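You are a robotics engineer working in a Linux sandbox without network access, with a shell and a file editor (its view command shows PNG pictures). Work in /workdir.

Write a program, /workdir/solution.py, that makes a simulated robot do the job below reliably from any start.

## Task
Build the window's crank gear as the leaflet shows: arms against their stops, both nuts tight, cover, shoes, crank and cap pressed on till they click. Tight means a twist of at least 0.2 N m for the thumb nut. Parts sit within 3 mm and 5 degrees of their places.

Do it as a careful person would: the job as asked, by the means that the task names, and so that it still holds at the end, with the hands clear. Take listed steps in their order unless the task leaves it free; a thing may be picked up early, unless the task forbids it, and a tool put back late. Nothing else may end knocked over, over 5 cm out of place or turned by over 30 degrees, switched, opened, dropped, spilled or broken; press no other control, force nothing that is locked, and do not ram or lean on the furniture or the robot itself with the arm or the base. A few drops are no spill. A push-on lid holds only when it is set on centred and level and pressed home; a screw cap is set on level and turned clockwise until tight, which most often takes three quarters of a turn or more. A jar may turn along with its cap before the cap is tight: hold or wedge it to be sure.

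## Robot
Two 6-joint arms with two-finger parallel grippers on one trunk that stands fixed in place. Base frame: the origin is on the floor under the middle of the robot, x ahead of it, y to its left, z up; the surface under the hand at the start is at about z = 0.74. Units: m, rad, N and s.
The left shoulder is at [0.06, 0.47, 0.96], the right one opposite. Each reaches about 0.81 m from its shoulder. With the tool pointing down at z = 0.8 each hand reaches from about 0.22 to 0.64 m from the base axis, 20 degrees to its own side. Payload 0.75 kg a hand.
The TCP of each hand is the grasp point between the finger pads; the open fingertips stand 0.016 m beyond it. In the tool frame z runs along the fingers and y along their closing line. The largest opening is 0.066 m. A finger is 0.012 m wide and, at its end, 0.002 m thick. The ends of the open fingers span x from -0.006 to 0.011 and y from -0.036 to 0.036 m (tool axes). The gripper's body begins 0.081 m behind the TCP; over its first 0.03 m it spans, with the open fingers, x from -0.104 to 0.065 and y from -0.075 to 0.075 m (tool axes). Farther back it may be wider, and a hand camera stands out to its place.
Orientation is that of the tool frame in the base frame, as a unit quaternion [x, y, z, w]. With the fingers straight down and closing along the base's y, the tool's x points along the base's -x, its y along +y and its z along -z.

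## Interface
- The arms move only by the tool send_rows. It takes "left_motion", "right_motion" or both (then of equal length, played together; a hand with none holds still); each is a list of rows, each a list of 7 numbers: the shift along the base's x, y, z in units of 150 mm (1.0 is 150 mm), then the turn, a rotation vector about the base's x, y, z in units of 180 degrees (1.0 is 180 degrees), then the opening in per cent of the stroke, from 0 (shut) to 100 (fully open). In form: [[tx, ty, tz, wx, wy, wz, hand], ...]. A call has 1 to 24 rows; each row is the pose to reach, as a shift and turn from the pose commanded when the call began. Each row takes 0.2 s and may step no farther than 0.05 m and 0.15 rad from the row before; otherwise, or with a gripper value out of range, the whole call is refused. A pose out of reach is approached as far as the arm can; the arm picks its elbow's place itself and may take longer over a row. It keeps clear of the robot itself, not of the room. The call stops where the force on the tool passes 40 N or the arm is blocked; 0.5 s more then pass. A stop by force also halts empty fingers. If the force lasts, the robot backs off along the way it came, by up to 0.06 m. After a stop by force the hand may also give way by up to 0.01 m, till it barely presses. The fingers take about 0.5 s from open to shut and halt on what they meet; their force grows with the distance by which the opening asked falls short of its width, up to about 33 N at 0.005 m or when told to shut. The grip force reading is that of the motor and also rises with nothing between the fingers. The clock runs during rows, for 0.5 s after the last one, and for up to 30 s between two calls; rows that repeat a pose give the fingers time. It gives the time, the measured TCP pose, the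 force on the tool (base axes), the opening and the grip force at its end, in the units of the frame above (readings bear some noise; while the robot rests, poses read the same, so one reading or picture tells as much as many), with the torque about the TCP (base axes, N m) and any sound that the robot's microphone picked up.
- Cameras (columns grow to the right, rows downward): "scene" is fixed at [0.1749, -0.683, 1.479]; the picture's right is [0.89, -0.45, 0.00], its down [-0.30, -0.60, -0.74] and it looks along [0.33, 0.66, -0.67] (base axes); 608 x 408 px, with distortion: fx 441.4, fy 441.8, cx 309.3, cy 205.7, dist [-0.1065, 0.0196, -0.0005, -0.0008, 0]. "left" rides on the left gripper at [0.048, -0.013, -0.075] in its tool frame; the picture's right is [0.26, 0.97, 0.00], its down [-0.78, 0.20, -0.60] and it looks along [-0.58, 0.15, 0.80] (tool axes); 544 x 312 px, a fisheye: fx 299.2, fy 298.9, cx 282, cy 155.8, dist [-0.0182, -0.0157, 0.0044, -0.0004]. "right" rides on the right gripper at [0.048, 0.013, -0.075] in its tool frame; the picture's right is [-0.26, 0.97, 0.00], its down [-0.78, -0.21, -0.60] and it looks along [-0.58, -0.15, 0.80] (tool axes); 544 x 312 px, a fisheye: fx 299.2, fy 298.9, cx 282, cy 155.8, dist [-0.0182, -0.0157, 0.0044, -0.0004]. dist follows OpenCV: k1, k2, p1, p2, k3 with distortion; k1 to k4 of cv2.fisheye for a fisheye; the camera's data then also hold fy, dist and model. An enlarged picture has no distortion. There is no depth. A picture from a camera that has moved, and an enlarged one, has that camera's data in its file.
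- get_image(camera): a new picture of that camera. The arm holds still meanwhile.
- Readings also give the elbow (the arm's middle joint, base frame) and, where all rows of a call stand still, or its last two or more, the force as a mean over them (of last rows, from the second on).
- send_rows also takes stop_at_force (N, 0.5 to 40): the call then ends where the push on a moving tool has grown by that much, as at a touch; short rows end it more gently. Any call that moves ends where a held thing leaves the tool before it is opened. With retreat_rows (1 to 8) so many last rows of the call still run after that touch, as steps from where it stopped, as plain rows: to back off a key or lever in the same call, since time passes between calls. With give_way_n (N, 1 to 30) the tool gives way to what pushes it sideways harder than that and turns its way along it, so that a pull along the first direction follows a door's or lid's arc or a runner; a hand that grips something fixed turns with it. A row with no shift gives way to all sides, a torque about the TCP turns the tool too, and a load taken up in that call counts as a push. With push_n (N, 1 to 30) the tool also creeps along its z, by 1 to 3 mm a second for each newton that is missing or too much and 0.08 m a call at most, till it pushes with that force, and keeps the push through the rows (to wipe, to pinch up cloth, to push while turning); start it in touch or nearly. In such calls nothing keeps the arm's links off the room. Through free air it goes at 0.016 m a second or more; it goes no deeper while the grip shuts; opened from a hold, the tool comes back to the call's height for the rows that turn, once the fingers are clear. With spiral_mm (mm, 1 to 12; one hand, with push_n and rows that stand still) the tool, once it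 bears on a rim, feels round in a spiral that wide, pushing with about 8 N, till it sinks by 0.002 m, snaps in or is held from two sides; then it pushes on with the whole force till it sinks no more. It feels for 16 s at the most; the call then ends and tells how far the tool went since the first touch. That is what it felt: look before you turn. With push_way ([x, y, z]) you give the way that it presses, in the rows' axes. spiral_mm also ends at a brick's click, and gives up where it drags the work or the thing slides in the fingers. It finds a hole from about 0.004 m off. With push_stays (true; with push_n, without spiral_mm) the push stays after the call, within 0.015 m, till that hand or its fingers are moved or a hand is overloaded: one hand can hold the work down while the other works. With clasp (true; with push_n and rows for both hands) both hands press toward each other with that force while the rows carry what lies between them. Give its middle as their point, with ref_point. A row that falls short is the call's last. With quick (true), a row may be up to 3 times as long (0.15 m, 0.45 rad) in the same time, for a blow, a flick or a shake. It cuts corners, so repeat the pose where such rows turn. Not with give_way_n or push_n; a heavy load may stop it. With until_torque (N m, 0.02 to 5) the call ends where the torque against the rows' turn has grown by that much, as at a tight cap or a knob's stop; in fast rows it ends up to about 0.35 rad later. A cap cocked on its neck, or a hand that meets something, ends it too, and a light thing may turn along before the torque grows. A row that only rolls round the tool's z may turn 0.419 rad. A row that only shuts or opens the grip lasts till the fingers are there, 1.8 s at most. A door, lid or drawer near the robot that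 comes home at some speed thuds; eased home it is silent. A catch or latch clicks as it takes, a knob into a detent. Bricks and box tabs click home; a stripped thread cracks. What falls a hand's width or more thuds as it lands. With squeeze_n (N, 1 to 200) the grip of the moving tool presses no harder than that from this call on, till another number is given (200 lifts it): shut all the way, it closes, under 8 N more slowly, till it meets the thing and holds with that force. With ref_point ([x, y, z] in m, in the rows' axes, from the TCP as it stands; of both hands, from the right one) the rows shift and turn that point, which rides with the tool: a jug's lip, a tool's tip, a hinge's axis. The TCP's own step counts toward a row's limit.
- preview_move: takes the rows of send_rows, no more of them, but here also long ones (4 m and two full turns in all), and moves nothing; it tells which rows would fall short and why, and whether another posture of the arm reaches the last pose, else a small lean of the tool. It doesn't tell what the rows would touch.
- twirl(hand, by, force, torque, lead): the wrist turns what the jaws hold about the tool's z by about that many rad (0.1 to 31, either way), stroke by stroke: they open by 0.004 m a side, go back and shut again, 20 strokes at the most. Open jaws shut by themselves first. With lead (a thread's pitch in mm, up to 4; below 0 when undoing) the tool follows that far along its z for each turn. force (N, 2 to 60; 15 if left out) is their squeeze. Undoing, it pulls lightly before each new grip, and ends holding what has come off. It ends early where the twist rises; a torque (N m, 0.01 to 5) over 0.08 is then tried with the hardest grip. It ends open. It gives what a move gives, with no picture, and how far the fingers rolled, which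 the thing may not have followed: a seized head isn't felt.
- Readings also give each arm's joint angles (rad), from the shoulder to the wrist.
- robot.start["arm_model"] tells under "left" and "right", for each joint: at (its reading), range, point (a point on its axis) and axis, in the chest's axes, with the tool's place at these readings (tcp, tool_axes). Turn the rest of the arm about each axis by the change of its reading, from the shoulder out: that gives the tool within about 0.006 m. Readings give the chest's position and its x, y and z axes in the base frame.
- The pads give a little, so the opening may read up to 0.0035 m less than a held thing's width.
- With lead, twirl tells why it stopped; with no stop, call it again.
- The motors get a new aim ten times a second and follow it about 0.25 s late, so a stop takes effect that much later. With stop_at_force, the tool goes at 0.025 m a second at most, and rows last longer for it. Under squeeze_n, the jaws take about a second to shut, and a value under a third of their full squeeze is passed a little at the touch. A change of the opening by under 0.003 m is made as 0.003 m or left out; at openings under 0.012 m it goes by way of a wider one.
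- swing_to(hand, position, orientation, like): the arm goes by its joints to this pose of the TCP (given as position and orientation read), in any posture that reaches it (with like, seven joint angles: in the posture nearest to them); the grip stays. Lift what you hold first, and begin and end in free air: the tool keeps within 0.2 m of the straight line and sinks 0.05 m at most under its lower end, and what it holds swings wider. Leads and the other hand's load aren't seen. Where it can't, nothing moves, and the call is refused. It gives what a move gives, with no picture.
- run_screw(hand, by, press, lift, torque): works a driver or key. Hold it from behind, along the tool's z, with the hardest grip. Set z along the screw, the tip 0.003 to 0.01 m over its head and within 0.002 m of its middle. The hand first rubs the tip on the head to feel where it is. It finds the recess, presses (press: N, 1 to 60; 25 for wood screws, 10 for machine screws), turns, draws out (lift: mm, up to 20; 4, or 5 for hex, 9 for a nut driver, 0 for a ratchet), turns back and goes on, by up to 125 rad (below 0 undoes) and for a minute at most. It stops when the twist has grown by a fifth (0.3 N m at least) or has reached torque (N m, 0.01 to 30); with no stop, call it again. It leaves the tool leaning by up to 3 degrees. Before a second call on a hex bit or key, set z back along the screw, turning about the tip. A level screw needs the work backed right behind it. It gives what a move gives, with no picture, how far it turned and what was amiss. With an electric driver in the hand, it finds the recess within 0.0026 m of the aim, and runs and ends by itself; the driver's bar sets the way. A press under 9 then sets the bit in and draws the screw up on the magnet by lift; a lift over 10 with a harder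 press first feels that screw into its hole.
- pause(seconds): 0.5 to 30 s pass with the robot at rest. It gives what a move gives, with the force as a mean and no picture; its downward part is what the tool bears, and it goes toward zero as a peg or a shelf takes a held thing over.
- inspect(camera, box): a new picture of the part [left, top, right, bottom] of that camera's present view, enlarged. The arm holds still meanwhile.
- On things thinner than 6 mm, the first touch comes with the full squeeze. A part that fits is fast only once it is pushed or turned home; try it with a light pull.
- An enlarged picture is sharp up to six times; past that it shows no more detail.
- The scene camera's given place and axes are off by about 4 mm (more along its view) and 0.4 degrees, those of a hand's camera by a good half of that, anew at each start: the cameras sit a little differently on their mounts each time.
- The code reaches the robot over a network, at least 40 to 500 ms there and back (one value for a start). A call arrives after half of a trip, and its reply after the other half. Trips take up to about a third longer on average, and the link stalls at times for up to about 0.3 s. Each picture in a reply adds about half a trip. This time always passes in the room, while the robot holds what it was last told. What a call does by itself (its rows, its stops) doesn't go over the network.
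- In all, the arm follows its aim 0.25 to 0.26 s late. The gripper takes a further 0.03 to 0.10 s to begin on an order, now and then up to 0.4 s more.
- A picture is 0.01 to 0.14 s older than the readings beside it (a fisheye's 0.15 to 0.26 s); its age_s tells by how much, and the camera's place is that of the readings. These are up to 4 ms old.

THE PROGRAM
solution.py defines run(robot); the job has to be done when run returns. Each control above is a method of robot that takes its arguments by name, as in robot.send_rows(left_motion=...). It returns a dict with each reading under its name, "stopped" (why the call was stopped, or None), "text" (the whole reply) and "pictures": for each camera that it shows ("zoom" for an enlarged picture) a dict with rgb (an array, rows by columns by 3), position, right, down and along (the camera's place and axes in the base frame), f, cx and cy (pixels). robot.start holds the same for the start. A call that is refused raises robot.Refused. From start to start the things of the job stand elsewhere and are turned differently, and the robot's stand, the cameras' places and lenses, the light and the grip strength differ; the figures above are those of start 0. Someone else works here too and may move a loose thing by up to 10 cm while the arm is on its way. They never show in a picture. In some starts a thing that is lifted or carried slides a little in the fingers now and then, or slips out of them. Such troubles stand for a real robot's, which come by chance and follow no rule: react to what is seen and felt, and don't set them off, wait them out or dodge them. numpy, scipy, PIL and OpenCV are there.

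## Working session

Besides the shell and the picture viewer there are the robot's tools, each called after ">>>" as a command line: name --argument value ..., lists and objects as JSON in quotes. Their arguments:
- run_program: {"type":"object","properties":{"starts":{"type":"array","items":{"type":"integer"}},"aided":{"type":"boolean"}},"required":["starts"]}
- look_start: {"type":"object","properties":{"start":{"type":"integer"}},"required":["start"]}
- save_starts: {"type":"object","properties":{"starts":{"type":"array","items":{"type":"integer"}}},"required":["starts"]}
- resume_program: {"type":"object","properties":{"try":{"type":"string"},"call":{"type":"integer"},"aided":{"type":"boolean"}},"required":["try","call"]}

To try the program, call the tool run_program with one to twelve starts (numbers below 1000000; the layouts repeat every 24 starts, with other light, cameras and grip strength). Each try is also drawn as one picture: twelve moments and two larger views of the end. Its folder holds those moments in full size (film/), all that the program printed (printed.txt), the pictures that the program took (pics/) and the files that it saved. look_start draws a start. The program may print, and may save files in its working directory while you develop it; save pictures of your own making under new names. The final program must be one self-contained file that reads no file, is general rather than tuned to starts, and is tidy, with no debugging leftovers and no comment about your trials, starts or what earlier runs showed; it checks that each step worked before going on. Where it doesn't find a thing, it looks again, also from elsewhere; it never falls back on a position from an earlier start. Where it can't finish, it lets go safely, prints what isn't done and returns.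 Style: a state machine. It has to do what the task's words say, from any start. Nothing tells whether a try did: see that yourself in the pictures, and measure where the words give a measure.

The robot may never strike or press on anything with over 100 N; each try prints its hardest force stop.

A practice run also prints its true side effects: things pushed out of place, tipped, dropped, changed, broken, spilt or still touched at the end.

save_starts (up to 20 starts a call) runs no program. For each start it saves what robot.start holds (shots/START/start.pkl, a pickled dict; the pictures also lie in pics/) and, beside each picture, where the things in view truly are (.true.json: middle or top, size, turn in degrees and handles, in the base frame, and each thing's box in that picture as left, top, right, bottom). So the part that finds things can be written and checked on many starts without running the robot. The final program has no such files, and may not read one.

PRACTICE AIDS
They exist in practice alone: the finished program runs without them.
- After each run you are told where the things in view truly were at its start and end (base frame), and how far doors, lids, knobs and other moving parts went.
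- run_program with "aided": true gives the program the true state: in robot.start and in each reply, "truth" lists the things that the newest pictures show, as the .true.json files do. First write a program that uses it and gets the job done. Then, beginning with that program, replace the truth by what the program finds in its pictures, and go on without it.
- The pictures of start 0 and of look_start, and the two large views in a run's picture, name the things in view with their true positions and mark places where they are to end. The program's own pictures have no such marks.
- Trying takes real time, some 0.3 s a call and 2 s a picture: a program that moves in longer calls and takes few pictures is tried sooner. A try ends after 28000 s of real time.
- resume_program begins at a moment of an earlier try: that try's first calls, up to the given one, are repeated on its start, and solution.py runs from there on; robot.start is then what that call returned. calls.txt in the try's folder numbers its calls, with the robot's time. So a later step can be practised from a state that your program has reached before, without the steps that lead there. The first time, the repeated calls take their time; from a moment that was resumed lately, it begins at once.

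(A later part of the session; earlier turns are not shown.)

```bash
cd /workdir && cat src/g_survey.py src/h_plan.py src/i_cell.py
```

```text
# ---------------------------------------------------------------- finding things on the table

BENCH = np.array([[0.2, -0.48], [0.8, 0.5]])


class Part:
    """A thing of the kit and where it was last seen; seat is set once it has been fitted."""

    def __init__(self, kind, pose, merit=0.0):
        self.kind, self.pose, self.merit, self.seat = kind, pose, merit, None

    @property
    def body(self):
        return self.kind.shape, self.pose

    @property
    def middle(self):
        return carry(self.pose, self.kind.shape.middle)

    def overlaps(self, other):
        small, large = sorted((self, other), key=lambda part: part.kind.shape.radius)
        points = carry(inverse(large.pose) @ small.pose, thinned(small.kind.shape.cloud, 300))
        return (large.kind.shape.distance(points) < 1.5 * MM).mean() > 0.12


def level_doubt(shift, height, tilt, turn):
    return spreads(shift, shift, height, tilt, tilt, turn)


def colour_of(views, part):
    """The part's middle colour in the views that show it."""
    points = carry(part.pose, thinned(part.kind.shape.cloud, 400))
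    found = []
    for view in views:
        pixels = view.project(points)
        found.append(sample(view.tones, pixels[None])[0][view.shows(pixels) & ~view.hidden(points, ())])
    found = np.vstack(found)
    return np.median(found, 0) if len(found) else np.zeros(3)


def colour_misfit(colour, wanted):
    """How unlike two colours are, in units of what light and shade can do."""
    ratio = np.log((colour + 12) / (wanted + 12))
    return np.hypot(norm(ratio - ratio.mean()) / 0.22, ratio.mean() / 0.45)


class Plan:
    """The table top as seen from straight above, put together from views that share one eye."""

    CELL = 1 * MM

    def __init__(self, views, region):
        self.views, self.low, self.eye = views, region[0], views[0].pose[:3, 3]
        x, y = (np.arange(a, b, self.CELL) for a, b in region.T)
        ground = np.stack([*np.meshgrid(x, y), np.full((len(y), len(x)), TABLE)], -1)
        image, inside = np.zeros(ground.shape, np.float32), np.zeros(ground.shape[:2])
        for view in views:
            pixels = view.project(ground)
            depth = np.minimum(pixels, view.size - 1 - pixels).min(-1)
            better = depth > inside
            image[better], inside[better] = sample(view.tones, pixels)[better], depth[better]
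        shown = cv2.erode((inside > 0).astype(np.float32), np.ones((7, 7)))[..., None]
        self.grain = {1: grain_of(image, 1.0) * shown, 2: cv2.pyrDown(grain_of(image, 1.6) * shown)}

    def flat(self, X):
        """Where points show on the table top."""
        return self.eye[:2] + (X - self.eye)[:, :2] * (self.eye[2] - TABLE) / (self.eye[2] - X[:, 2:])

    def erase(self, part):
        """Takes out the edges that this part accounts for."""
        spots = (self.flat(carry(part.pose, part.kind.shape.cloud)) - self.low) / self.CELL
        for step, grain in self.grain.items():
            mask = np.zeros(grain.shape[:2], np.uint8)
            mask[tuple(np.clip((spots[:, ::-1] / step).round().astype(int), 0, np.array(mask.shape) - 1).T)] = 1
            grain[cv2.dilate(mask, np.ones((7 - 2 * step,) * 2)) > 0] = 0

    def stencil(self, shape, pose, cell):
        """The shape's edges as they would show in the plan, and the pixel of its origin."""
        eye = carry(inverse(pose), self.eye)
        P, T = shape.edges(eye)
        keep = thinned(np.arange(len(P)), 700)
        keep = keep[~shape.hides(P[keep], eye)]
        a, b = self.flat(carry(pose, P[keep])), self.flat(carry(pose, P[keep] + 1e-4 * T[keep]))
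        spots = np.round((a - pose[:2, 3]) / cell).astype(int)
        corner = np.minimum(spots.min(0), 0)
        stencil = np.zeros((*(np.maximum(spots.max(0), 0) - corner + 1)[::-1], 2), np.float32)
        stencil[tuple((spots - corner).T[::-1])] = -doubled(unit(b - a))
        return stencil / norm(stencil).sum(), -corner

    def candidates(self, kind, most):
        """The places where the edges of this kind lie best on the plan's."""
        shape, found = kind.shape, []
        step = 2 if shape.radius > 0.042 else 1
        grain, cell = self.grain[step], step * self.CELL
        yaws = np.arange(0, kind.period, min(0.26, 0.008 / shape.radius)) if kind.period else [0]
        size = np.array(grain.shape[1::-1])
        cuts = [np.linspace(0, n, 1 + int(np.ceil(n / min(170, 5 / shape.high[2])))).astype(int) for n in size]
        padded = np.pad(grain, ((200, 200), (200, 200), (0, 0)))
        for (x0, x1), (y0, y1) in itertools.product(*(list(zip(c, c[1:])) for c in cuts)):
            centre = np.r_[self.low + cell * np.array([x0 + x1, y0 + y1]) / 2, TABLE]
            for rest, yaw in itertools.product(kind.rests, yaws):
                turned = frame(axes=rot_z(yaw)) @ rest
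                stencil, (u, v) = self.stencil(shape, frame(centre) @ turned, cell)
                h, w = stencil.shape[:2]
                window = padded[200 + y0 - v:199 + y1 - v + h, 200 + x0 - u:199 + x1 - u + w]
                score = cv2.matchTemplate(window, stencil, cv2.TM_CCORR)
                for i in peaks(score, 9)[:2 if kind.period else 8]:
                    place = self.low + cell * np.array([x0 + i % (x1 - x0), y0 + i // (x1 - x0)])
                    found.append(Part(kind, frame([*place, TABLE]) @ turned, score.flat[i]))
        return distinct(found, most)


def distinct(parts, most):
    """The best of these parts, leaving out those that lie as a better one does."""
    kept = []
    for part in sorted(parts, key=lambda p: -p.merit):
        if not any(norm(part.middle - k.middle) < 0.008 and (part.pose[:3, :3] * k.pose[:3, :3]).sum() > 2.7 for k in kept):
            kept.append(part)
            if len(kept) == most:
                break
    return kept


def recognise(plan, kind, possible=lambda part: True):
    """The likeliest parts of a kind in the plan, best first."""
    found = []
    for part in itertools.islice(filter(possible, plan.candidates(kind, 80)), 12 if kind.period else 25):
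        views = [v for v in plan.views if v.shows(v.project(part.middle), -0.5 * kind.shape.radius * v.scale_at(part.middle))]
        if views:
            misfit = colour_misfit(colour_of(views, part), kind.colour)
            if misfit < 4:
                doubt = level_doubt(0.004, 0.0003, 0.003, 0.1 if kind.period else 1e-4)
                fit = refine(views, kind.shape, part.pose, doubt, widths=(6, 4, 2.5, 1.6, 1.1, 1))
                found.append(Part(kind, fit.pose, 0.3 * part.merit + 0.7 * fit.score - 0.03 * misfit ** 2))
    return distinct(found, 6)


# ---------------------------------------------------------------- choosing grasps

LEANS = np.radians([-25, -10, 0, 10, 17, 24, 30, 35, 40, 45, 50])
NEVER = 1e3


class Grasp:
    """The tool's pose on a part, the part's width between the fingers, and a price for using it."""

    def __init__(self, kind, pose, width, play, price, firm=True):
        self.kind, self.pose, self.width, self.price, self.firm = kind, pose, width, price, firm
        self.opening, self.release = min(STROKE, width + 2 * play), min(STROKE, width + 2 * min(play, 0.004))
        self.leeway = np.array([1.5 if kind not in (LEVER, PLATE, COVER) else 4, 2.2, 1.4 if kind in (LEVER, RING, BEARING) else 2]) * MM
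        self.points = np.vstack([hand_points(width), hand_points(self.opening)[:FINGER_POINTS]])

    def fits(self):
        return self.kind.shape.distance(carry(self.pose, hand_points(self.opening))).min() > -0.2 * MM


def grasps_at(kind, x, y, floor, width, ways=None, play=6, price=0.0):
    """Grasps (mm) that close level through an upright line, along each way, the fingertips just above a floor."""
    found = []
    for heading in [0] if ways is None else [np.radians(way + side) for way in ways for side in (90, -90)]:
        for lean in LEANS:
            axes = attitude(heading, lean)
            below = (TOE @ axes.T)[2] - (hand_points(0)[:FINGER_POINTS] @ axes.T)[:, 2].min()
            pose = frame(np.array([x, y, floor]) * MM + below * UP - axes @ TOE, axes)
            found.append(Grasp(kind, pose, width * MM, play * MM, price + ((lean - 0.15) / 0.6) ** 2 + (lean < 0)))
    return found


def knob_grasps():
    """Grasps along the crank on its knob, by which it can be tipped upright."""
    found = []
    for heading, lean in itertools.product((np.pi / 2, -np.pi / 2), np.radians(np.arange(-60, 61, 7.5))):
        axes = attitude(heading, lean)
        pose = frame(np.array([60.3, 0, 23.6]) * MM - axes @ (TOE - 4 * MM * UP), axes)
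        found.append(Grasp(CRANK, pose, 17 * MM, 5 * MM, 2, firm=False))
    return found


@functools.cache
def grasps_of(kind):
    found = {
        BEARING: lambda: grasps_at(kind, 0, 0, 5, 16),
        BUSHING: lambda: grasps_at(kind, 0, 0, 6, 15),
        LEVER: lambda: grasps_at(kind, 36, 0, 4.4, 8, [90], 4) + grasps_at(kind, 55, 0, 4.4, 8, [90], 4, 1)
        + grasps_at(kind, 75, 0, 4.4, 8, [90], 4, 2),
        RING: lambda: grasps_at(kind, 0, 0, 0.8, 25.9),
        SPINDLE: lambda: grasps_at(kind, 0, 0, 36, 9.9, np.arange(0, 22, 7.5)),
        PLATE: lambda: grasps_at(kind, 21, -18.4, 7, 6.2, [90]) + grasps_at(kind, 21, -18.4, 7, 37, [0], 4, 1),
        NUT: lambda: grasps_at(kind, 0, 0, 3.5, 24.9),
        COLLAR: lambda: grasps_at(kind, 0, 0, 4.5, 23.7, play=4.5),
        SHOE: lambda: grasps_at(kind, 0, 0, 3, 18),
        COVER: lambda: sum((grasps_at(kind, x, -11.4, 13, 59, [90], price=abs(x) / 20) for x in (-20, 0, 20)), []),
        CRANK: lambda: grasps_at(kind, 0, 0, 2.5, 24, [60, 75, 90, 105, 120]) + knob_grasps(),
        CAP: lambda: grasps_at(kind, 0, 0, 1.5, 22.2),
    }[kind]()
    return [grasp for grasp in found if grasp.fits]


def turns_of(kind):
    """The turns after which a part looks the same."""
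    return np.array([frame(axes=rot_z(a)) for a in np.arange(0, WHOLE - 1e-3, kind.period or WHOLE / 48)])


class Terrain:
    """How high things stand on the table, grown sideways by several margins."""

    MARGINS = ((1.5, NEVER), (3, 4), (6, 1), (10, 0.3))
    STAND = Shape(Prism(box(-278, -233, 7, 53), 0, 30))

    def __init__(self, jig, parts):
        self.jig = jig.pose
        points = np.vstack([carry(p.pose, p.kind.shape.cloud) for p in (jig, *parts)] + [carry(jig.pose, self.STAND.cloud)])
        points = points[np.argsort(points[:, 2])]
        heights = np.zeros(((BENCH[1] - BENCH[0]) / MM).astype(int) + 1, np.float32)
        heights[self.cells(points)] = points[:, 2] + 0.5 * MM
        self.heights = [cv2.dilate(heights, cv2.getStructuringElement(cv2.MORPH_ELLIPSE, (int(2 * margin) | 1,) * 2))
                        for margin, _ in self.MARGINS]
        self.wide = cv2.dilate(self.heights[-1], np.ones((21, 21)))

    @staticmethod
    def cells(points):
        spots = ((np.clip(points[..., :2], *BENCH) - BENCH[0]) / MM).astype(int)
        return spots[..., 0], spots[..., 1]

    def walls(self, points):
        """How high the stations on either side and the leaflet behind may stand at these points."""
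        x, y, _ = np.moveaxis(carry(inverse(self.jig), points), -1, 0)
        sides = np.minimum(3 * (np.abs(x) - 0.31), np.where(y > -0.125, 0.12, 0.065)) * (y < 0.115)
        return TABLE + np.maximum(np.maximum(sides, 2.5 * (y - 0.115)), 0)

    def ground(self, points):
        """The heights at which these points can be carried."""
        return np.clip(np.maximum(self.wide[self.cells(points)], self.walls(points)) + 0.018, TABLE + 0.035, TABLE + 0.14)

    def crowding(self, points):
        """A price for how near the points come to things."""
        cells, z = self.cells(points), points[..., 2]
        price = NEVER * ((z.min(-1) < TABLE - 0.5 * MM) | near_body(points))
        for heights, (_, toll) in zip(self.heights, self.MARGINS):
            price = np.maximum(price, toll * (z < heights[cells]).any(-1))
        return price + np.maximum(self.walls(points) - z, 0).max(-1) / 0.015


def strain(q):
    """A price for postures in which the arm moves unevenly or nears a joint's end."""
    price = (np.maximum(1.05 - q[..., 2], 0) / 0.27) ** 2 + (q[..., 3] / 1.3) ** 2 + (q[..., 5] / 2.3) ** 4
    price += (np.maximum(q[..., 2] - 2.2, 0) / 0.3) ** 2 + (np.maximum(0.55 - q[..., 4], 0) / 0.2) ** 2
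    return np.where(usable(q), price, NEVER)


def holds(arms, kind, pose, terrain, headroom=0.04, grasps=None):
    """For each arm and grasp, the price of holding a part at this pose, and the best turn of the part for it."""
    grasps = grasps or grasps_of(kind)
    posed = pose @ turns_of(kind)
    tools = posed[:, None] @ np.array([g.pose for g in grasps])
    above = tools + headroom * np.outer([0, 0, 1, 0], [0, 0, 0, 1])
    prices = np.array([np.maximum(strain(arm.joints(tools)), 0.6 * strain(arm.joints(above))) for arm in arms])
    prices[:, tools[..., 2, 2] > -0.5] = NEVER
    for g, grasp in enumerate(grasps):
        open_to = np.flatnonzero(prices[:, :, g].min(0) < NEVER / 2)
        if len(open_to):
            T = tools[open_to, g]
            prices[:, open_to, g] += terrain.crowding(grasp.points @ np.swapaxes(T[:, :3, :3], 1, 2) + T[:, None, :3, 3])
    return prices.min(1), posed[prices.argmin(1)]


class Seat:
    """A part's place in the jig (mm, degrees) and how it gets there.

    The part begins to engage at mouth above its place, and the fingers can bring it down to drop above it.
    Its guide is the seat of the loose part that it goes onto, with the point on that part at which they first meet."""

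    def __init__(self, kind, place, z, mouth, drop=0, yaw=0, guide=None):
        self.kind, self.pose = kind, frame(np.array([*place, z]) * MM, rot_z(np.radians(yaw)))
        self.mouth, self.drop, self.guide, self.part = mouth * MM, drop * MM, guide, None


def mirrored(place):
    return -place[0], place[1]


def leaflet():
    """The seats of each step of the leaflet."""
    pivots, posts, pins = ((p, mirrored(p)) for p in (PIVOT, POST, (PIVOT[0] + ARM_PIN, PIVOT[1] - 1.5)))
    levers = [Seat(LEVER, pivots[0], 24, 15.5, yaw=0.3), Seat(LEVER, pivots[1], 24, 15.5, yaw=179.7)]
    spindle = Seat(SPINDLE, BORE, 14, 10, yaw=71.5)
    top = (spindle, (0, 0, 72))
    crank = Seat(CRANK, BORE, 74, 12, yaw=29, guide=top)
    return [[Seat(BEARING, BORE, 12, 10, 5), *(Seat(BUSHING, p, 22, 23.5) for p in pivots)],
            levers,
            [*(Seat(RING, p, 32, 7.5, 1) for p in pivots), spindle],
            [Seat(PLATE, (0, 0), 41.2, 16.8)],
            [*(Seat(NUT, p, 46, 12) for p in posts), Seat(COLLAR, BORE, 41, 45, 2, guide=top)],
            [*(Seat(SHOE, p, 28, 9.3, guide=(lever, (ARM_PIN, 0, 13))) for p, lever in zip(pins, levers)),
             Seat(COVER, (0, 0), 46, 18, guide=top)],
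            [crank],
            [Seat(CAP, BORE, 88.2, 6.8, guide=(crank, (0, 0, 21)))]]


class Move:
    """One carry: which arm takes the part by which grasp, and the part's pose before and after."""

    def __init__(self, arm, grasp, start, goal, price):
        self.arm, self.grasp, self.start, self.goal, self.price = arm, grasp, start, goal, price


def best_move(arms, kind, start, goal, firm=False):
    """The cheapest carry between two results of holds."""
    grasps = grasps_of(kind)
    prices = start[0] + goal[0] + [g.price + NEVER * (firm and not g.firm) for g in grasps]
    best = np.unravel_index(prices.argmin(), prices.shape)
    return Move(arms[best[0]], grasps[best[1]], start[1][best], goal[1][best], prices[best])


def free_spots(part, terrain, most=60):
    """Poses on the mat in front of the jig where the part could be set down for a while."""
    kind, spots = part.kind, []
    rests = {0, int(np.argmax([rest[2, :3] @ part.pose[2, :3] for rest in kind.rests]))}
    yaws = np.arange(0, kind.period, np.pi / 8) if kind.period else [0]
    body = thinned(kind.shape.cloud, 200)
    for x, y, yaw, rest in itertools.product(np.arange(-0.21, 0.22, 0.021), np.arange(-0.23, -0.07, 0.02), yaws, rests):
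        turned = frame(axes=rot_z(yaw)) @ kind.rests[rest]
        pose = terrain.jig @ frame([x, y, 0] - carry(turned, kind.shape.middle) * [1, 1, 0]) @ turned
        points = carry(pose, body)
        across, along, _ = carry(inverse(terrain.jig), points).T
        if along.min() > -0.255 and np.abs(across).max() < 0.27 and not terrain.heights[-1][terrain.cells(points)].any():
            spots.append(pose)
    return [spots[i] for i in np.random.default_rng(0).permutation(len(spots))[:most]]


def route(arms, part, seat, terrain, detour=5):
    """The carries that take a part to its seat: one, or more with stops on the mat."""
    kind = part.kind
    start = holds(arms, kind, part.pose, terrain)
    goal = holds(arms, kind, raised(terrain.jig @ seat.pose, seat.drop), terrain, seat.mouth + 0.025)
    best = [best_move(arms, kind, start, goal, True)]
    detour *= 4 if kind is SPINDLE else 1

    def price(moves):
        return sum(move.price for move in moves) + detour * len(moves)

    if best[0].price > 1.5 * detour:
        stops = [holds(arms, kind, pose, terrain) for pose in free_spots(part, terrain)]
        firsts = [best_move(arms, kind, start, stop) for stop in stops]
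        lasts = [best_move(arms, kind, stop, goal, True) for stop in stops]
        best = min([best, *map(list, zip(firsts, lasts))], key=price)
        if price(best) > 5 * detour:
            near, far = (np.argsort([m.price for m in moves])[:15] for moves in (firsts, lasts))
            best = min([best, *([firsts[i], best_move(arms, kind, stops[i], stops[j]), lasts[j]] for i in near for j in far)],
                       key=price)
    return best, price(best)


# ---------------------------------------------------------------- the work cell

class Cell:
    """The two arms, the jig and the parts as last seen."""

    def __init__(self, robot):
        self.robot, self.jig, self.parts = robot, None, []
        self.arms = [Arm(robot, side) for side in ("left", "right")]
        self.busy, self.trained = None, set()
        self.phantoms = []

    def wake(self):
        for arm in self.arms:
            arm.wake()
            arm.park()

    def rest(self):
        if self.busy:
            self.busy.park()
        self.busy = None

    def engage(self, arm):
        """Makes room for this arm, and lets it learn its errors at its first turn."""
        if self.busy is not arm:
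            self.rest()
            self.busy = arm
        if arm not in self.trained:
            self.train(arm)

    def bodies(self, *without):
        return [part.body for part in self.parts if part not in without]

    def terrain(self, *without):
        return Terrain(self.jig, [part for part in self.parts if part not in without])

    def overview(self):
        """Enlarged pictures of the whole bench from the scene camera."""
        whole = View(self.robot.start["pictures"]["scene"])
        x, y = (np.linspace(a + 0.02, b - 0.02, 40) for a, b in BENCH.T)
        pixels = whole.project(np.stack([*np.meshgrid(x, y), np.full((40, 40), TABLE)], -1).reshape(-1, 3))
        pixels = pixels[whole.shows(pixels)]
        size = whole.size / np.clip(1 / (0.55 * MM * whole.scale_at(np.r_[BENCH.mean(0), TABLE])), 2, 6)
        views = []
        for tile in np.unique(((pixels - pixels.min(0)) / (0.9 * size)).astype(int), axis=0):
            low = np.clip(pixels.min(0) + (0.9 * tile - 0.05) * size, 0, whole.size - size)
            reply = self.robot.inspect(camera="scene", box=[int(c) for c in (*low, *(low + size))])
            views.append(View(reply["pictures"]["zoom"]))
        return Plan(views, BENCH)

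    def find_jig(self, plan):
        found = recognise(plan, JIG)
        if not found or found[0].merit < 0.5:
            raise Setback("the jig is not to be seen")
        pose = found[0].pose
        self.jig = Part(JIG, frame([*pose[:2, 3], TABLE], rot_z(yaw_of(pose))))

    def missing(self, kind):
        return kind.count - sum(part.kind is kind for part in self.parts)

    def find_parts(self, plan):
        """Adds the parts that are missing from the list and show in the plan, large ones and clear ones first."""
        for kinds, least in ((KINDS[:5], 0.55), (KINDS[5:], 0.55), (KINDS, 0.47)):
            for part in (self.jig, *self.parts):
                plan.erase(part)
            found = [part for kind in kinds if self.missing(kind) for part in recognise(plan, kind, self.may_lie)]
            for part in sorted(found, key=lambda p: -p.merit):
                if part.merit > least and self.missing(part.kind) and self.may_lie(part):
                    self.parts.append(part)

    def may_lie(self, part):
        """Whether a loose part could be there: at this station, and not where something else is."""
        x, y, _ = carry(inverse(self.jig.pose), part.middle)
        others = [self.jig, *self.parts, *(p for p in self.phantoms if p.kind is part.kind)]
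        return abs(x) < 0.42 and y < 0.22 and not any(map(part.overlaps, others))

    def viewpoint(self, arm, place, distance, lean=0.2, swing=0.0, roll=0.0):
        """Joint readings at which the hand's camera has a place well in view from this far."""
        heading = np.arctan2(*(place - arm.shoulder[:3, 3])[1::-1]) + swing
        for more in sorted(np.arange(-0.6, 0.9, 0.05), key=abs):
            axes = attitude(heading, lean + more) @ rot_z(roll)
            eye = frame(axes=axes) @ arm.eye()
            q = arm.joints(frame(place - distance * unit(eye[:3, 2] + 0.15 * eye[:3, 1]) - eye[:3, 3], axes))
            if usable(q) and 0.7 < q[2] < 2.45 and not near_body(arm.extent(q) - 0.01):
                return q
        return None

    def train(self, arm):
        """Shows the arm its own fingers, and the jig from several sides."""
        found = 0
        for aside, distance, lean, swing, roll, opening in [(0.02, 0.29, 0.1, 0, 0, 0.066), (0.04, 0.25, 0.3, 0.35, 0, 0.045),
                                                            (0, 0.26, 0.3, -0.4, 0.6, 0.03), (0.03, 0.25, 0.1, 0.1, -0.9, 0.066)]:
            q = self.viewpoint(arm, self.jig.pose[:3, 3] + [0, aside * arm.outward, 0.03], distance, lean, swing, roll)
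            if q is not None:
                arm.travel(q, opening)
                view = arm.picture()
                view.blockers = []
                arm.sight(view, finger_edges(arm.width))
                view.blockers = [(finger_shape(arm.width), inverse(arm.eye()))]
                found += arm.sight(view, *self.jig.body, self.bodies()) is not None
        if found < 2:
            raise Setback(f"the {arm.side} hand's camera does not find the jig")
        self.trained.add(arm)
```

```bash
cd /workdir && cat src/j_handling.py src/k_job.py; cat dev/rec.py dev/mk.py
```

```text
# ---------------------------------------------------------------- taking and placing

PITCH = 1.25 * MM
TIGHT = 1.45
OVER = 30


class Search:
    """Where a hole may be, along and across the tool's heading, after the tries that missed it."""

    def __init__(self):
        ticks = np.arange(-5, 5.1, 0.25) * MM
        self.spots = np.stack(np.meshgrid(ticks, ticks), -1).reshape(-1, 2)
        self.chances = (1 + norm(self.spots / [0.7 * MM, 0.4 * MM]) ** 2 / 4) ** -3

    def miss(self, track):
        track = np.vstack([np.linspace(a, b, 6) for a, b in zip(track, track[1:] + track[-1:])])
        self.chances *= 1 - 0.8 * np.exp(-(norm(self.spots[:, None] - track).min(1) / (0.55 * MM)) ** 4)

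    def best(self):
        return self.spots[cv2.GaussianBlur(self.chances.reshape(41, 41), (0, 0), 3, sigmaY=2).argmax()]


class Handler(Cell):
    """Takes parts up and puts them down, by the eye in the hand."""

    def __init__(self, robot):
        super().__init__(robot)
        self.part, self.grasp, self.grasped, self.seen, self.clarity = None, None, None, None, 0

    @property
    def held(self):
        """The held part's pose in the tool's frame."""
        return self.busy.eye() @ self.seen

    def carried(self, q=None):
        return self.busy.tool(q) @ self.held

    def tool_for(self, pose):
        return pose @ inverse(self.held)

    def others(self, *without):
        return [self.jig.body, *self.bodies(*without)]

    def spot(self, part):
        """Looks at a loose part from above. False if it is not where it was."""
        arm, kind = self.busy, part.kind
        q = self.viewpoint(arm, part.middle, 0.2 + 0.6 * kind.shape.radius)
        if q is None:
            return True
        arm.travel(q, STROKE)
        view = arm.picture()
        guesses = [part.pose]
        if kind in (COVER, PLATE):
            guesses.append(part.pose @ frame(kind.shape.middle * [2, 2, 0], rot_z(np.pi)))
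        doubt = level_doubt(0.005, 0.001, 0.004, 0.06 if kind.period else 1e-4)
        fit = max((locate([view], kind.shape, guess, doubt, self.others(part)) for guess in guesses), key=lambda f: f.score)
        misfit = colour_misfit(colour_of([view], Part(kind, fit.pose)), kind.colour)
        note("spot", view, [(kind, fit.pose)], score=fit.score, twist=fit.twist, misfit=misfit, flip=abs(gap(fit.pose, part.pose)[5]) > 1)  # dev
        if fit.score < 0.5 or misfit > 4:
            return False
        part.pose = fit.pose
        return True

    def take(self, part, move):
        """Closes the fingers on a part that lies where it was spotted, and lifts it."""
        arm, grasp, kind = move.arm, move.grasp, part.kind
        views, doubt = [], level_doubt(0.002, 0.0015, 0.005, 0.02 if kind.period else 1e-4)

        def look():
            views.append(arm.picture())
            fit = locate(views, kind.shape, move.start, doubt, self.others(part))
            note("take", views[-1], [(kind, fit.pose)], score=fit.score, twist=fit.twist, swell=fit.swell)  # dev
            if fit.score < 0.45:
                raise Setback(f"the {kind.name} is not under the hand")
            return fit.pose

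        tool = move.start @ grasp.pose
        clear = carry(move.start, kind.shape.cloud)[:, 2].max() - carry(tool, grasp.points)[:, 2].min() + 0.008
        arm.travel(arm.joints(raised(tool, clear + 0.015) @ frame([0, 0, -0.025])), grasp.opening)
        arm.glide(raised(look() @ grasp.pose, clear), stride=0.015)
        pose = look()
        for leeway in (1, 1, 1.2, 1.5, 2):
            arm.land(pose @ grasp.pose)
            pose = look()
            miss = gap(arm.tool(), pose @ grasp.pose)[:3] @ rot_z(heading_of(tool))
            note("landed", miss=miss)  # dev
            if (np.abs(miss) < leeway * grasp.leeway).all():
                break
        else:
            raise Setback(f"the fingers do not get round the {kind.name}")
        arm.grip(0)
        note("closed", width=arm.width, want=grasp.width, moved=gap(arm.tool(), arm.tool(views[-1].q)))  # dev
        if not -4.5 * MM < arm.width - grasp.width < 1.5 * MM:
            raise Setback(f"the fingers missed the {kind.name}")
        tool = arm.tool()
        pose = frame(tool[:3, 1] * (inverse(grasp.pose) - inverse(tool) @ pose)[1, 3]) @ pose
        self.part, self.grasp, self.clarity, arm.clicks = part, grasp, 0.7, 0
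        self.seen = self.grasped = inverse(tool @ arm.eye()) @ pose
        arm.load = carry(self.held, thinned(kind.shape.cloud, 200))
        arm.glide(raised(tool, 0.02), stride=0.01)
        self.study(arm.picture())

    def study(self, view):
        """Finds how the part sits in the fingers: as it was grasped, or else as it has slid or pivoted since."""
        kind, tool = self.part.kind, self.busy.tool(view.q)
        if self.busy.width < self.grasp.width - 5 * MM:
            raise Setback(f"the {kind.name} slipped out of the fingers")
        guess, pivot, axes = view.pose @ self.grasped, frame(carry(tool, TOE)), np.kron(np.eye(2), tool[:3, :3])
        fit = locate([view], kind.shape, guess, spreads(*[0.0005] * 3, 0.012, 0.012, 0.015 if kind.period else 1e-4), pivot=pivot[:3, 3])
        loose = axes @ spreads(0.003, 0.0005, 0.003, 0.03, 0.08, 0.03) @ axes.T
        tilts = [0] if fit.score > self.clarity - 0.1 else np.arange(-0.6, 0.7, 0.2)
        slid = max((locate([view], kind.shape, pivot @ frame(axes=rot(tilt * tool[:3, 1])) @ inverse(pivot) @ guess, loose, pivot=pivot[:3, 3])
                    for tilt in tilts), key=lambda f: f.score)
        note("study", view, [(kind, (slid if slid.score > fit.score + 0.08 else fit).pose)], score=fit.score, twist=fit.twist, lscore=slid.score, SLID=gap(slid.pose, guess) if slid.score > fit.score + 0.08 else None, width=self.busy.width)  # dev
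        if slid.score > fit.score + 0.08:
            fit, self.grasped = slid, inverse(view.pose) @ slid.pose
        self.seen, self.part.pose, self.clarity = inverse(view.pose) @ fit.pose, fit.pose, fit.score

    def bearings(self):
        """Takes a picture at the jig, for the arm's errors and for the part in the hand."""
        arm = self.busy
        view = arm.picture()
        if self.part:
            self.part.pose = view.pose @ self.seen
        fit = arm.sight(view, *self.jig.body, self.bodies())
        note("sight", view, [(JIG, self.jig.pose)], **(dict(score=fit.score, twist=fit.twist, count=fit.count) if fit else {}))  # dev
        if self.part:
            self.study(view)
        return view

    def entry(self, seat, views):
        """How far the part's way in lies to the side of its seat, where it goes onto a loose part."""
        if not seat.guide:
            return np.zeros(3)
        guide, point = seat.guide[0].part, np.array(seat.guide[1]) * MM
        doubt = spreads(3e-4, 3e-4, 3e-4, 0.003, 0.003, 0.015) if guide.kind is LEVER else spreads(3e-4, 3e-4, 3e-4, 0.02, 0.02, 0.03)
        pivot = guide.pose[:3, 3] - UP * (0.05 if guide.kind is CRANK else 0)
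        fit = locate(views, guide.kind.shape, guide.pose, doubt, self.others(guide), pivot)
        aside = carry(fit.pose, point) - (carry(self.jig.pose, [*BORE, 0] * np.array(MM)) if seat.kind is COVER else (self.jig.pose @ seat.pose)[:3, 3])
        note("guide", views[-1], [(guide.kind, fit.pose)], score=fit.score, twist=fit.twist, count=fit.count, aside=aside)  # dev
        return aside * [1, 1, 0] if fit.score > 0.4 else np.zeros(3)

    def descend(self, goal, depth):
        """Lowers the held part along the upright through a pose until it is held up. Gives its height over the pose."""
        arm, before = self.busy, np.inf
        while True:
            planned, height = (self.carried(q)[2, 3] - goal[2, 3] for q in (arm.plan, arm.q))
            note("down", planned=planned, off=np.r_[(self.carried()[:3, 3] - goal[:3, 3]) @ rot_z(heading_of(arm.tool())), gap(self.carried(), goal)[3:]], force=arm.force)  # dev
            if height - planned > (3.5 * MM if before - height < 1.2 * MM else 7 * MM) or planned < depth + 0.3 * MM:
                return height
            before = height
            arm.glide(self.tool_for(raised(goal, max(planned - 3.5 * MM, depth))), stride=0.003)

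    def peck(self, goal, gate, search):
        """Sets the part on the rim just short of the likeliest spot and slides it across. True if it sinks in."""
        arm, turn = self.busy, rot_z(heading_of(self.tool_for(goal)))
        spot, track = search.best(), []
        arm.land(self.tool_for(frame(turn @ [spot[0] - 0.5 * MM, spot[1], gate + 1 * MM]) @ goal), 0.008)
        for ahead, below in np.array([(-0.5, 2.5), (0, 4.5), (1.5, 5), (3, 5), (4.5, 5)]) * MM:
            track.append((self.carried()[:3, 3] - goal[:3, 3]) @ turn)
            arm.glide(self.tool_for(frame(turn @ [spot[0] + ahead, spot[1], gate - below]) @ goal), stride=0.002)
            place = (self.carried()[:3, 3] - goal[:3, 3]) @ turn
            note("peck", spot=spot, was=track[-1] - [0, 0, gate], now=place - [0, 0, gate], force=arm.force)  # dev
            if place[2] < gate - 2.2 * MM:
                return True
            if place[0] > spot[0] + 1.5 * MM:
                break
        search.miss([p[:2] for p in (*track, place)])
        return False

    def insert(self, seat, goal):
        """Brings the held part down onto its seat, feeling for the hole where it is held up."""
        arm, kind = self.busy, seat.kind
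        over = max(seat.mouth, 45 * MM if kind in (PLATE, COVER) else 0)
        arm.travel(arm.joints(self.tool_for(raised(goal, over + 0.026))), ground=self.terrain(self.part).ground)
        views = [self.bearings()]
        arm.glide(self.tool_for(raised(goal, over + 0.013)), stride=0.015)
        views.append(self.bearings())
        if over > seat.mouth:
            arm.glide(self.tool_for(raised(goal, seat.mouth + 0.013)), stride=0.005)
            views.append(self.bearings())
        search, gate = Search(), seat.mouth
        for _ in range(10):
            entry = frame(self.entry(seat, views)) @ goal
            if self.peck(entry, gate, search):
                upright = goal if kind in (COLLAR, COVER, CRANK, CAP) else frame([*self.carried()[:2, 3], goal[2, 3]], goal[:3, :3])
                height = self.descend(upright, seat.drop - 6 * MM)
                if height < seat.drop + 2.5 * MM or kind in (NUT, SHOE, COVER, CRANK, CAP):
                    self.bearings()  # dev
                    return entry if kind is SHOE else goal
                if height < gate - 4 * MM:
                    search, gate = Search(), height
            if seat.guide and gate == seat.mouth:
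                arm.glide(self.tool_for(raised(entry, gate + 0.013)), stride=0.01)
            views = [self.bearings()]
        raise Setback(f"the {kind.name} does not go in")

    def let_go(self):
        arm, part = self.busy, self.part
        part.pose = self.carried()
        arm.ease(self.grasp.release)
        self.part, arm.load = None, np.empty((0, 3))
        clear = carry(part.pose, part.kind.shape.cloud)[:, 2].max() - arm.lowest(arm.q) + 0.008
        arm.glide(raised(arm.tool(), clear), stride=0.01)

    def set_down(self, goal):
        arm, part = self.busy, self.part
        arm.travel(arm.joints(self.tool_for(raised(goal, 0.018))), ground=self.terrain(part).ground)
        self.study(arm.picture())
        arm.land(self.tool_for(raised(goal, 2 * MM)), 0.008)
        self.descend(goal, -4 * MM)
        self.let_go()
        part.pose = frame([*part.pose[:2, 3], goal[2, 3]], goal[:3, :3])

    def press(self, goal):
        """Pushes the held part straight down, harder and harder, until it clicks."""
        arm = self.busy
        for force in (8, 12, 16, 20, 24, 28, 32):
            if arm.clicks:
                return True
            arm.plan, arm.bias = arm.joints(self.tool_for(frame(self.carried()[:3, 3], goal[:3, :3]))), np.zeros(6)
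            arm.follow([arm.plan], stride=0.003, push=np.array([0, 0, -force, 0, 0, 0.0]))
            note("press", want=force, off=gap(self.carried(), goal), force=arm.force, text=extra(arm.reply))  # dev
        return False

    def to_stop(self, goal):
        """Swings the held toothed arm about its pivot against its stop pin."""
        here = self.carried()
        way = -np.sign((inverse(self.jig.pose) @ goal)[0, 3])
        self.busy.ease()
        self.busy.glide(self.tool_for(frame(here[:3, 3], rot_z(way * np.radians(2.2)) @ goal[:3, :3])), stride=0.001)
        note("stop", off=gap(self.carried(), goal))  # dev

    def height_over(self, part, goal, guess):
        """How high a part stands over its seat, as a new picture shows it."""
        part.pose = raised(goal, guess)
        view = self.bearings()
        fit = locate([view], part.kind.shape, part.pose, spreads(3e-4, 3e-4, 0.003, 0.005, 0.005, 1e-4), self.others(part))
        note("height", view, [(part.kind, fit.pose)], score=fit.score, twist=fit.twist, height=fit.pose[2, 3] - goal[2, 3])  # dev
        return fit.pose[2, 3] - goal[2, 3]

    def stroke_for(self, nut, goal):
        """The grasp and the falling headings with which the hand can best turn a nut."""
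        arm, terrain, found = self.busy, self.terrain(nut), []
        headings = heading_of(arm.tool()) - np.arange(-2.2, 2.21, 0.1)
        for grasp in grasps_of(NUT):
            tools = np.array([frame(goal[:3, 3], rot_z(heading)) @ grasp.pose for heading in headings])
            prices = strain(arm.joints(tools)) + terrain.crowding(grasp.points @ np.swapaxes(tools[:, :3, :3], 1, 2) + tools[:, None, :3, 3])
            for count in (28, 24, 20, 16, 12, 8):
                for first, window in enumerate(np.lib.stride_tricks.sliding_window_view(prices, count)):
                    found.append((window.mean() + 0.3 * window.max() + grasp.price + 80 / count, grasp, headings[first:first + count]))
        return min(found, key=lambda entry: entry[0])[1:]

    def screw(self, goal):
        """Turns the nut, which sits on its thread, down stroke by stroke until it is tight."""
        arm, nut = self.busy, self.part
        self.part, arm.load = None, np.empty((0, 3))
        grasp, headings = self.stroke_for(nut, goal)
        note("range", lo=float(headings[-1]), hi=float(headings[0]), lean=float(np.degrees(np.arccos(-grasp.pose[2, 2]))))  # dev
        height, span = 7.5 * MM, headings[0] - headings[-1]

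        def way(first, last, sink=0.0):
            return [arm.joints(frame(goal[:3, 3] + UP * (height - sink), rot_z(heading)) @ grasp.pose)
                    for heading in np.linspace(first, last, 2 + int(abs(first - last) / 0.05))]

        for stroke in range(40):
            arm.ease(grasp.release)
            arm.follow(way(heading_of(arm.tool()), headings[0]))
            if stroke % 4 == 3 or height < 1.5 * MM:
                height = self.height_over(nut, goal, height)
            start = arm.tool(way(headings[0], headings[0])[0])
            note("regrip", miss=gap(arm.tool(), start)[:3] @ rot_z(headings[0]))  # dev
            if norm(gap(arm.tool(), start)[:3]) > 2.5 * MM:
                arm.land(start, 0.004)
            arm.grip(0)
            free = np.clip(WHOLE * (height - 0.5 * MM) / PITCH, 0, span)
            heading = headings[0] - free
            if free:
                arm.follow(way(headings[0], heading, 1 * MM))
                note("turn", height=height, off=gap(arm.tool(), arm.tool(arm.plan))[:3], tq=arm.torque, width=arm.width)  # dev
            while heading > headings[-1] + 0.05:
                arm.follow(way(heading, headings[-1], 0.5 * MM), stride=0.003, until_torque=0.15)
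                heading = heading_of(arm.tool())
                note("slow", heading=float(heading), tq=arm.torque, text=extra(arm.reply))  # dev
                if abs(heading - headings[-1]) < 0.05:
                    break
                for _ in range(OVER):
                    heading -= 0.025
                    arm.follow(way(heading + 0.025, heading, 0.5 * MM), stride=0.003)
                    note("tighten", aim=float(heading), heading=float(heading_of(arm.tool())), tq=arm.torque, text=extra(arm.reply))  # dev
                    if arm.torque[2] > TIGHT:
                        break
                if arm.torque[2] > 0.4:
                    globals().update(TIGHT=0.45, OVER=8)  # dev
                    self.part, self.seen = nut, inverse(arm.tool() @ arm.eye()) @ goal
                    return
            height -= PITCH * span / WHOLE
        raise Setback("the thumb nut does not get tight")


# ---------------------------------------------------------------- the job

class Job(Handler):
    """The state machine: each state does one thing and returns the next."""

    def __init__(self, robot):
        super().__init__(robot)
        self.steps, self.seat, self.chosen, self.moves, self.goal = leaflet(), None, None, None, None
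        self.setbacks = 0

    def run(self):
        state = self.begin
        while state:
            checkpoint(self, state)  # dev
            try:
                state = state()
            except Setback as trouble:
                print(trouble)
                note("SETBACK", text=str(trouble))  # dev
                self.setbacks += 1
                state = self.recover if self.setbacks < 4 else None

    def begin(self):
        self.wake()
        return self.survey

    def survey(self):
        self.rest()
        plan = self.overview()
        if not self.jig:
            self.find_jig(plan)
        self.find_parts(plan)
        note("survey", n=len(self.parts))  # dev
        return self.choose

    def choose(self):
        seats = next((seats for step in self.steps if (seats := [s for s in step if not s.part])), None)
        if not seats:
            return self.finish
        self.seat = seats[0]
        loose = [p for p in self.parts if p.kind is self.seat.kind and not p.seat]
        if not loose:
            raise Setback(f"no {self.seat.kind.name} is to be seen")
        routes = [route(self.arms, part, self.seat, self.terrain(part)) for part in loose]
        best = np.argmin([price for _, price in routes])
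        self.chosen, self.moves = loose[best], routes[best][0]
        return self.look

    def look(self):
        self.engage(self.moves[0].arm)
        if not self.spot(self.chosen):
            self.parts.remove(self.chosen)
            return self.survey
        self.moves, price = route(self.arms, self.chosen, self.seat, self.terrain(self.chosen))
        note("=====", kind=self.seat.kind.name, moves=[(m.arm.side, round(float(m.price), 1)) for m in self.moves], lean=float(np.degrees(np.arccos(-self.moves[0].grasp.pose[2, 2]))))  # dev
        if price > NEVER:
            raise Setback(f"there is no way to take the {self.seat.kind.name} to its place")
        return self.fetch if self.moves[0].arm is self.busy else self.look

    def fetch(self):
        self.take(self.chosen, self.moves[0])
        return self.hand_on if len(self.moves) > 1 else self.fit

    def hand_on(self):
        self.set_down(self.moves[0].goal)
        return self.choose

    def fit(self):
        self.goal = self.insert(self.seat, raised(self.moves[0].goal, -self.seat.drop))
        return self.fasten

    def fasten(self):
        kind = self.seat.kind
        if kind is LEVER:
            self.to_stop(self.goal)
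        elif kind is NUT:
            self.screw(self.goal)
        elif kind in (SHOE, COVER, CRANK, CAP):
            self.press(self.goal)
        self.let_go()
        return self.check

    def check(self):
        part, kind = self.chosen, self.seat.kind
        part.pose = self.goal
        view = self.bearings()
        doubt = spreads(0.0004, 0.0004, 0.002, 0.015, 0.015, 0.03 if kind.period else 1e-4)
        fit = locate([view], kind.shape, self.goal, doubt, self.others(part), self.goal[:3, 3])
        note("check", view, [(kind, fit.pose)], score=fit.score, twist=fit.twist)  # dev
        part.seat, self.seat.part = self.seat, part
        if kind is LEVER:
            part.pose = frame(self.goal[:3, 3], rot_z(yaw_of(fit.pose)))
        return self.choose

    def recover(self):
        if self.part:
            self.let_go()
        if self.busy:
            self.busy.grip(min(STROKE, self.busy.width + 0.01))
        if self.chosen in self.parts and not self.chosen.seat:
            self.parts.remove(self.chosen)
        return self.survey

    def finish(self):
        self.rest()


def run(robot):
    robot = Rec(robot)  # dev
    return devrun(robot)  # dev
    Job(robot).run()


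import pickle, time, traceback, os
LOG = []
def strip(r):
    r = dict(r)
    if r.get('pictures'): r['pictures'] = {k: {a: b for a, b in p.items() if a != 'rgb'} for k, p in r['pictures'].items()}
    return r
class Rec:
    n = 0; pics = 0; clock = 0
    def __init__(s, robot): s.robot = robot; s.start = robot.start; s.Refused = robot.Refused; LOG.append(('start', {}, strip(robot.start), 0))
    def __getattr__(s, n):
        f = getattr(s.robot, n)
        def g(**kw):
            r = f(**kw); Rec.n += 1; LOG.append((n, kw, strip(r), Rec.n)); Rec.clock = r.get('clock', Rec.clock)
            if n!='preview_move' and n not in ('get_image','inspect') and (r.get('stopped') or extra(r)): note('event', stopped=r.get('stopped'), text=extra(r))
            return r
        return g
_vi = View.__init__
def _vinit(s, p): _vi(s, p); s.call = Rec.n
View.__init__ = _vinit
def fmt(v):
    if isinstance(v, np.ndarray): return '[' + ' '.join(f'{x:.1f}' for x in v.ravel() * (1e3 if np.abs(v).max(initial=0) < .5 else 1)) + ']'
    if isinstance(v, float): return f'{v*1e3:.1f}m' if abs(v) < .1 else f'{v:.2f}'
    return str(v)
def note(tag, view=None, items=(), **kw):
    line = f'{Rec.n} {Rec.clock:.0f}s {tag} ' + ' '.join(f'{k}={fmt(v)}' for k, v in kw.items() if v is not None)
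    with open('notes.txt', 'a') as f: f.write(line + '\n')
    if view is not None: kw.update(call=view.call, cam=view.pose.copy(), q=getattr(view, 'q', None), items=[(k.name, p.copy()) for k, p in items], blockers=[T for _, T in view.blockers])
    LOG.append(('note', kw, tag, Rec.n))
def save(): pickle.dump(LOG, open('log.pkl', 'wb'))
def extra(r): return [l for l in r['text'].splitlines() if not l.startswith(('left_','right_','clock','chest','left joints','right joints','stops so far'))] or None
def checkpoint(job, state):
    if state.__name__ in ('choose','fit','fasten'):
        KS = KINDS + [JIG]; seats = [s for st in job.steps for s in st]
        def P(p): return None if p is None else (KS.index(p.kind), p.pose, p.merit, seats.index(p.seat) if p.seat else None)
        d = dict(state=state.__name__, jig=P(job.jig), parts=[P(p) for p in job.parts], busy=job.arms.index(job.busy) if job.busy else None, trained=[job.arms.index(a) for a in job.trained],
                 arms=[{k: v for k, v in a.__dict__.items() if k not in ('robot', 'reply')} for a in job.arms], scene=job.robot.start['pictures']['scene'] | {'rgb': np.zeros((408, 608, 3), np.uint8)[:, :, :]} if 0 else None)
        if state.__name__ != 'choose':
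            m = job.moves[0]
            d.update(part=job.parts.index(job.part), seat=seats.index(job.seat), seen=job.seen, grasped=job.grasped, clarity=job.clarity, grasp=grasps_of(job.part.kind).index(job.grasp), move=(m.start, m.goal), goal=job.goal)
        LOG.append(('note', pickle.loads(pickle.dumps(d)), 'state', Rec.n))
        with open('notes.txt', 'a') as f: f.write(f'{Rec.n} @{state.__name__}\n')
RESUME = None
def devrun(robot):
    try:
        if RESUME:
            run, call = RESUME; L = pickle.load(open(f'/workdir/runs/{run}/log.pkl', 'rb')); d = [e[1] for e in L if e[2] == 'state' and e[3] == call][0]
            first = robot.start; robot.start = pickle.load(open(f'/workdir/shots/{int(run.split("start")[1]) }/start.pkl', 'rb')); Rec.n = call
            job = Job(robot); KS = KINDS + [JIG]; seats = [s for st in job.steps for s in st]
            def P(t):
                p = Part(KS[t[0]], t[1], t[2])
                if t[3] is not None: p.seat = seats[t[3]]; p.seat.part = p
                return p
            job.jig = P(d['jig']); job.parts = [P(t) for t in d['parts']]; job.busy = None if d['busy'] is None else job.arms[d['busy']]; job.trained = {job.arms[i] for i in d['trained']}
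            for a, s in zip(job.arms, d['arms']): a.__dict__.update(s)
            if 'part' in d:
                job.part = job.chosen = job.parts[d['part']]; job.seat = seats[d['seat']]; job.seen = d['seen']; job.grasped = d.get('grasped', d['seen']); job.clarity = d.get('clarity', .7); job.grasp = grasps_of(job.part.kind)[d['grasp']]; job.goal = d['goal']
                job.moves = [Move(job.busy, job.grasp, *d['move'], 0)]
            job.begin = getattr(job, d['state'])
        else: job = Job(robot)
        job.run()
    except Exception: note('EXC', t=traceback.format_exc()); print(traceback.format_exc()[-500:])
    finally: save()
import sys,glob
"""mk.py [final | resume RUN CALL | extra files]"""
src=''.join(open(f).read() for f in sorted(glob.glob('/workdir/src/*.py'))); a=sys.argv[1:]
if a[:1]==['final']: src=''.join(l for l in src.splitlines(True) if not l.rstrip().endswith('# dev'))
else:
    src+=open('/workdir/dev/rec.py').read()
    if a[:1]==['resume']: src+=f'RESUME=({a[1]!r},{a[2]})\n'; a=a[3:]
    for f in a: src+=open(f).read()
open('/workdir/solution.py','w').write(src); compile(src,'solution.py','exec'); print(len(src.splitlines()),'lines')
```

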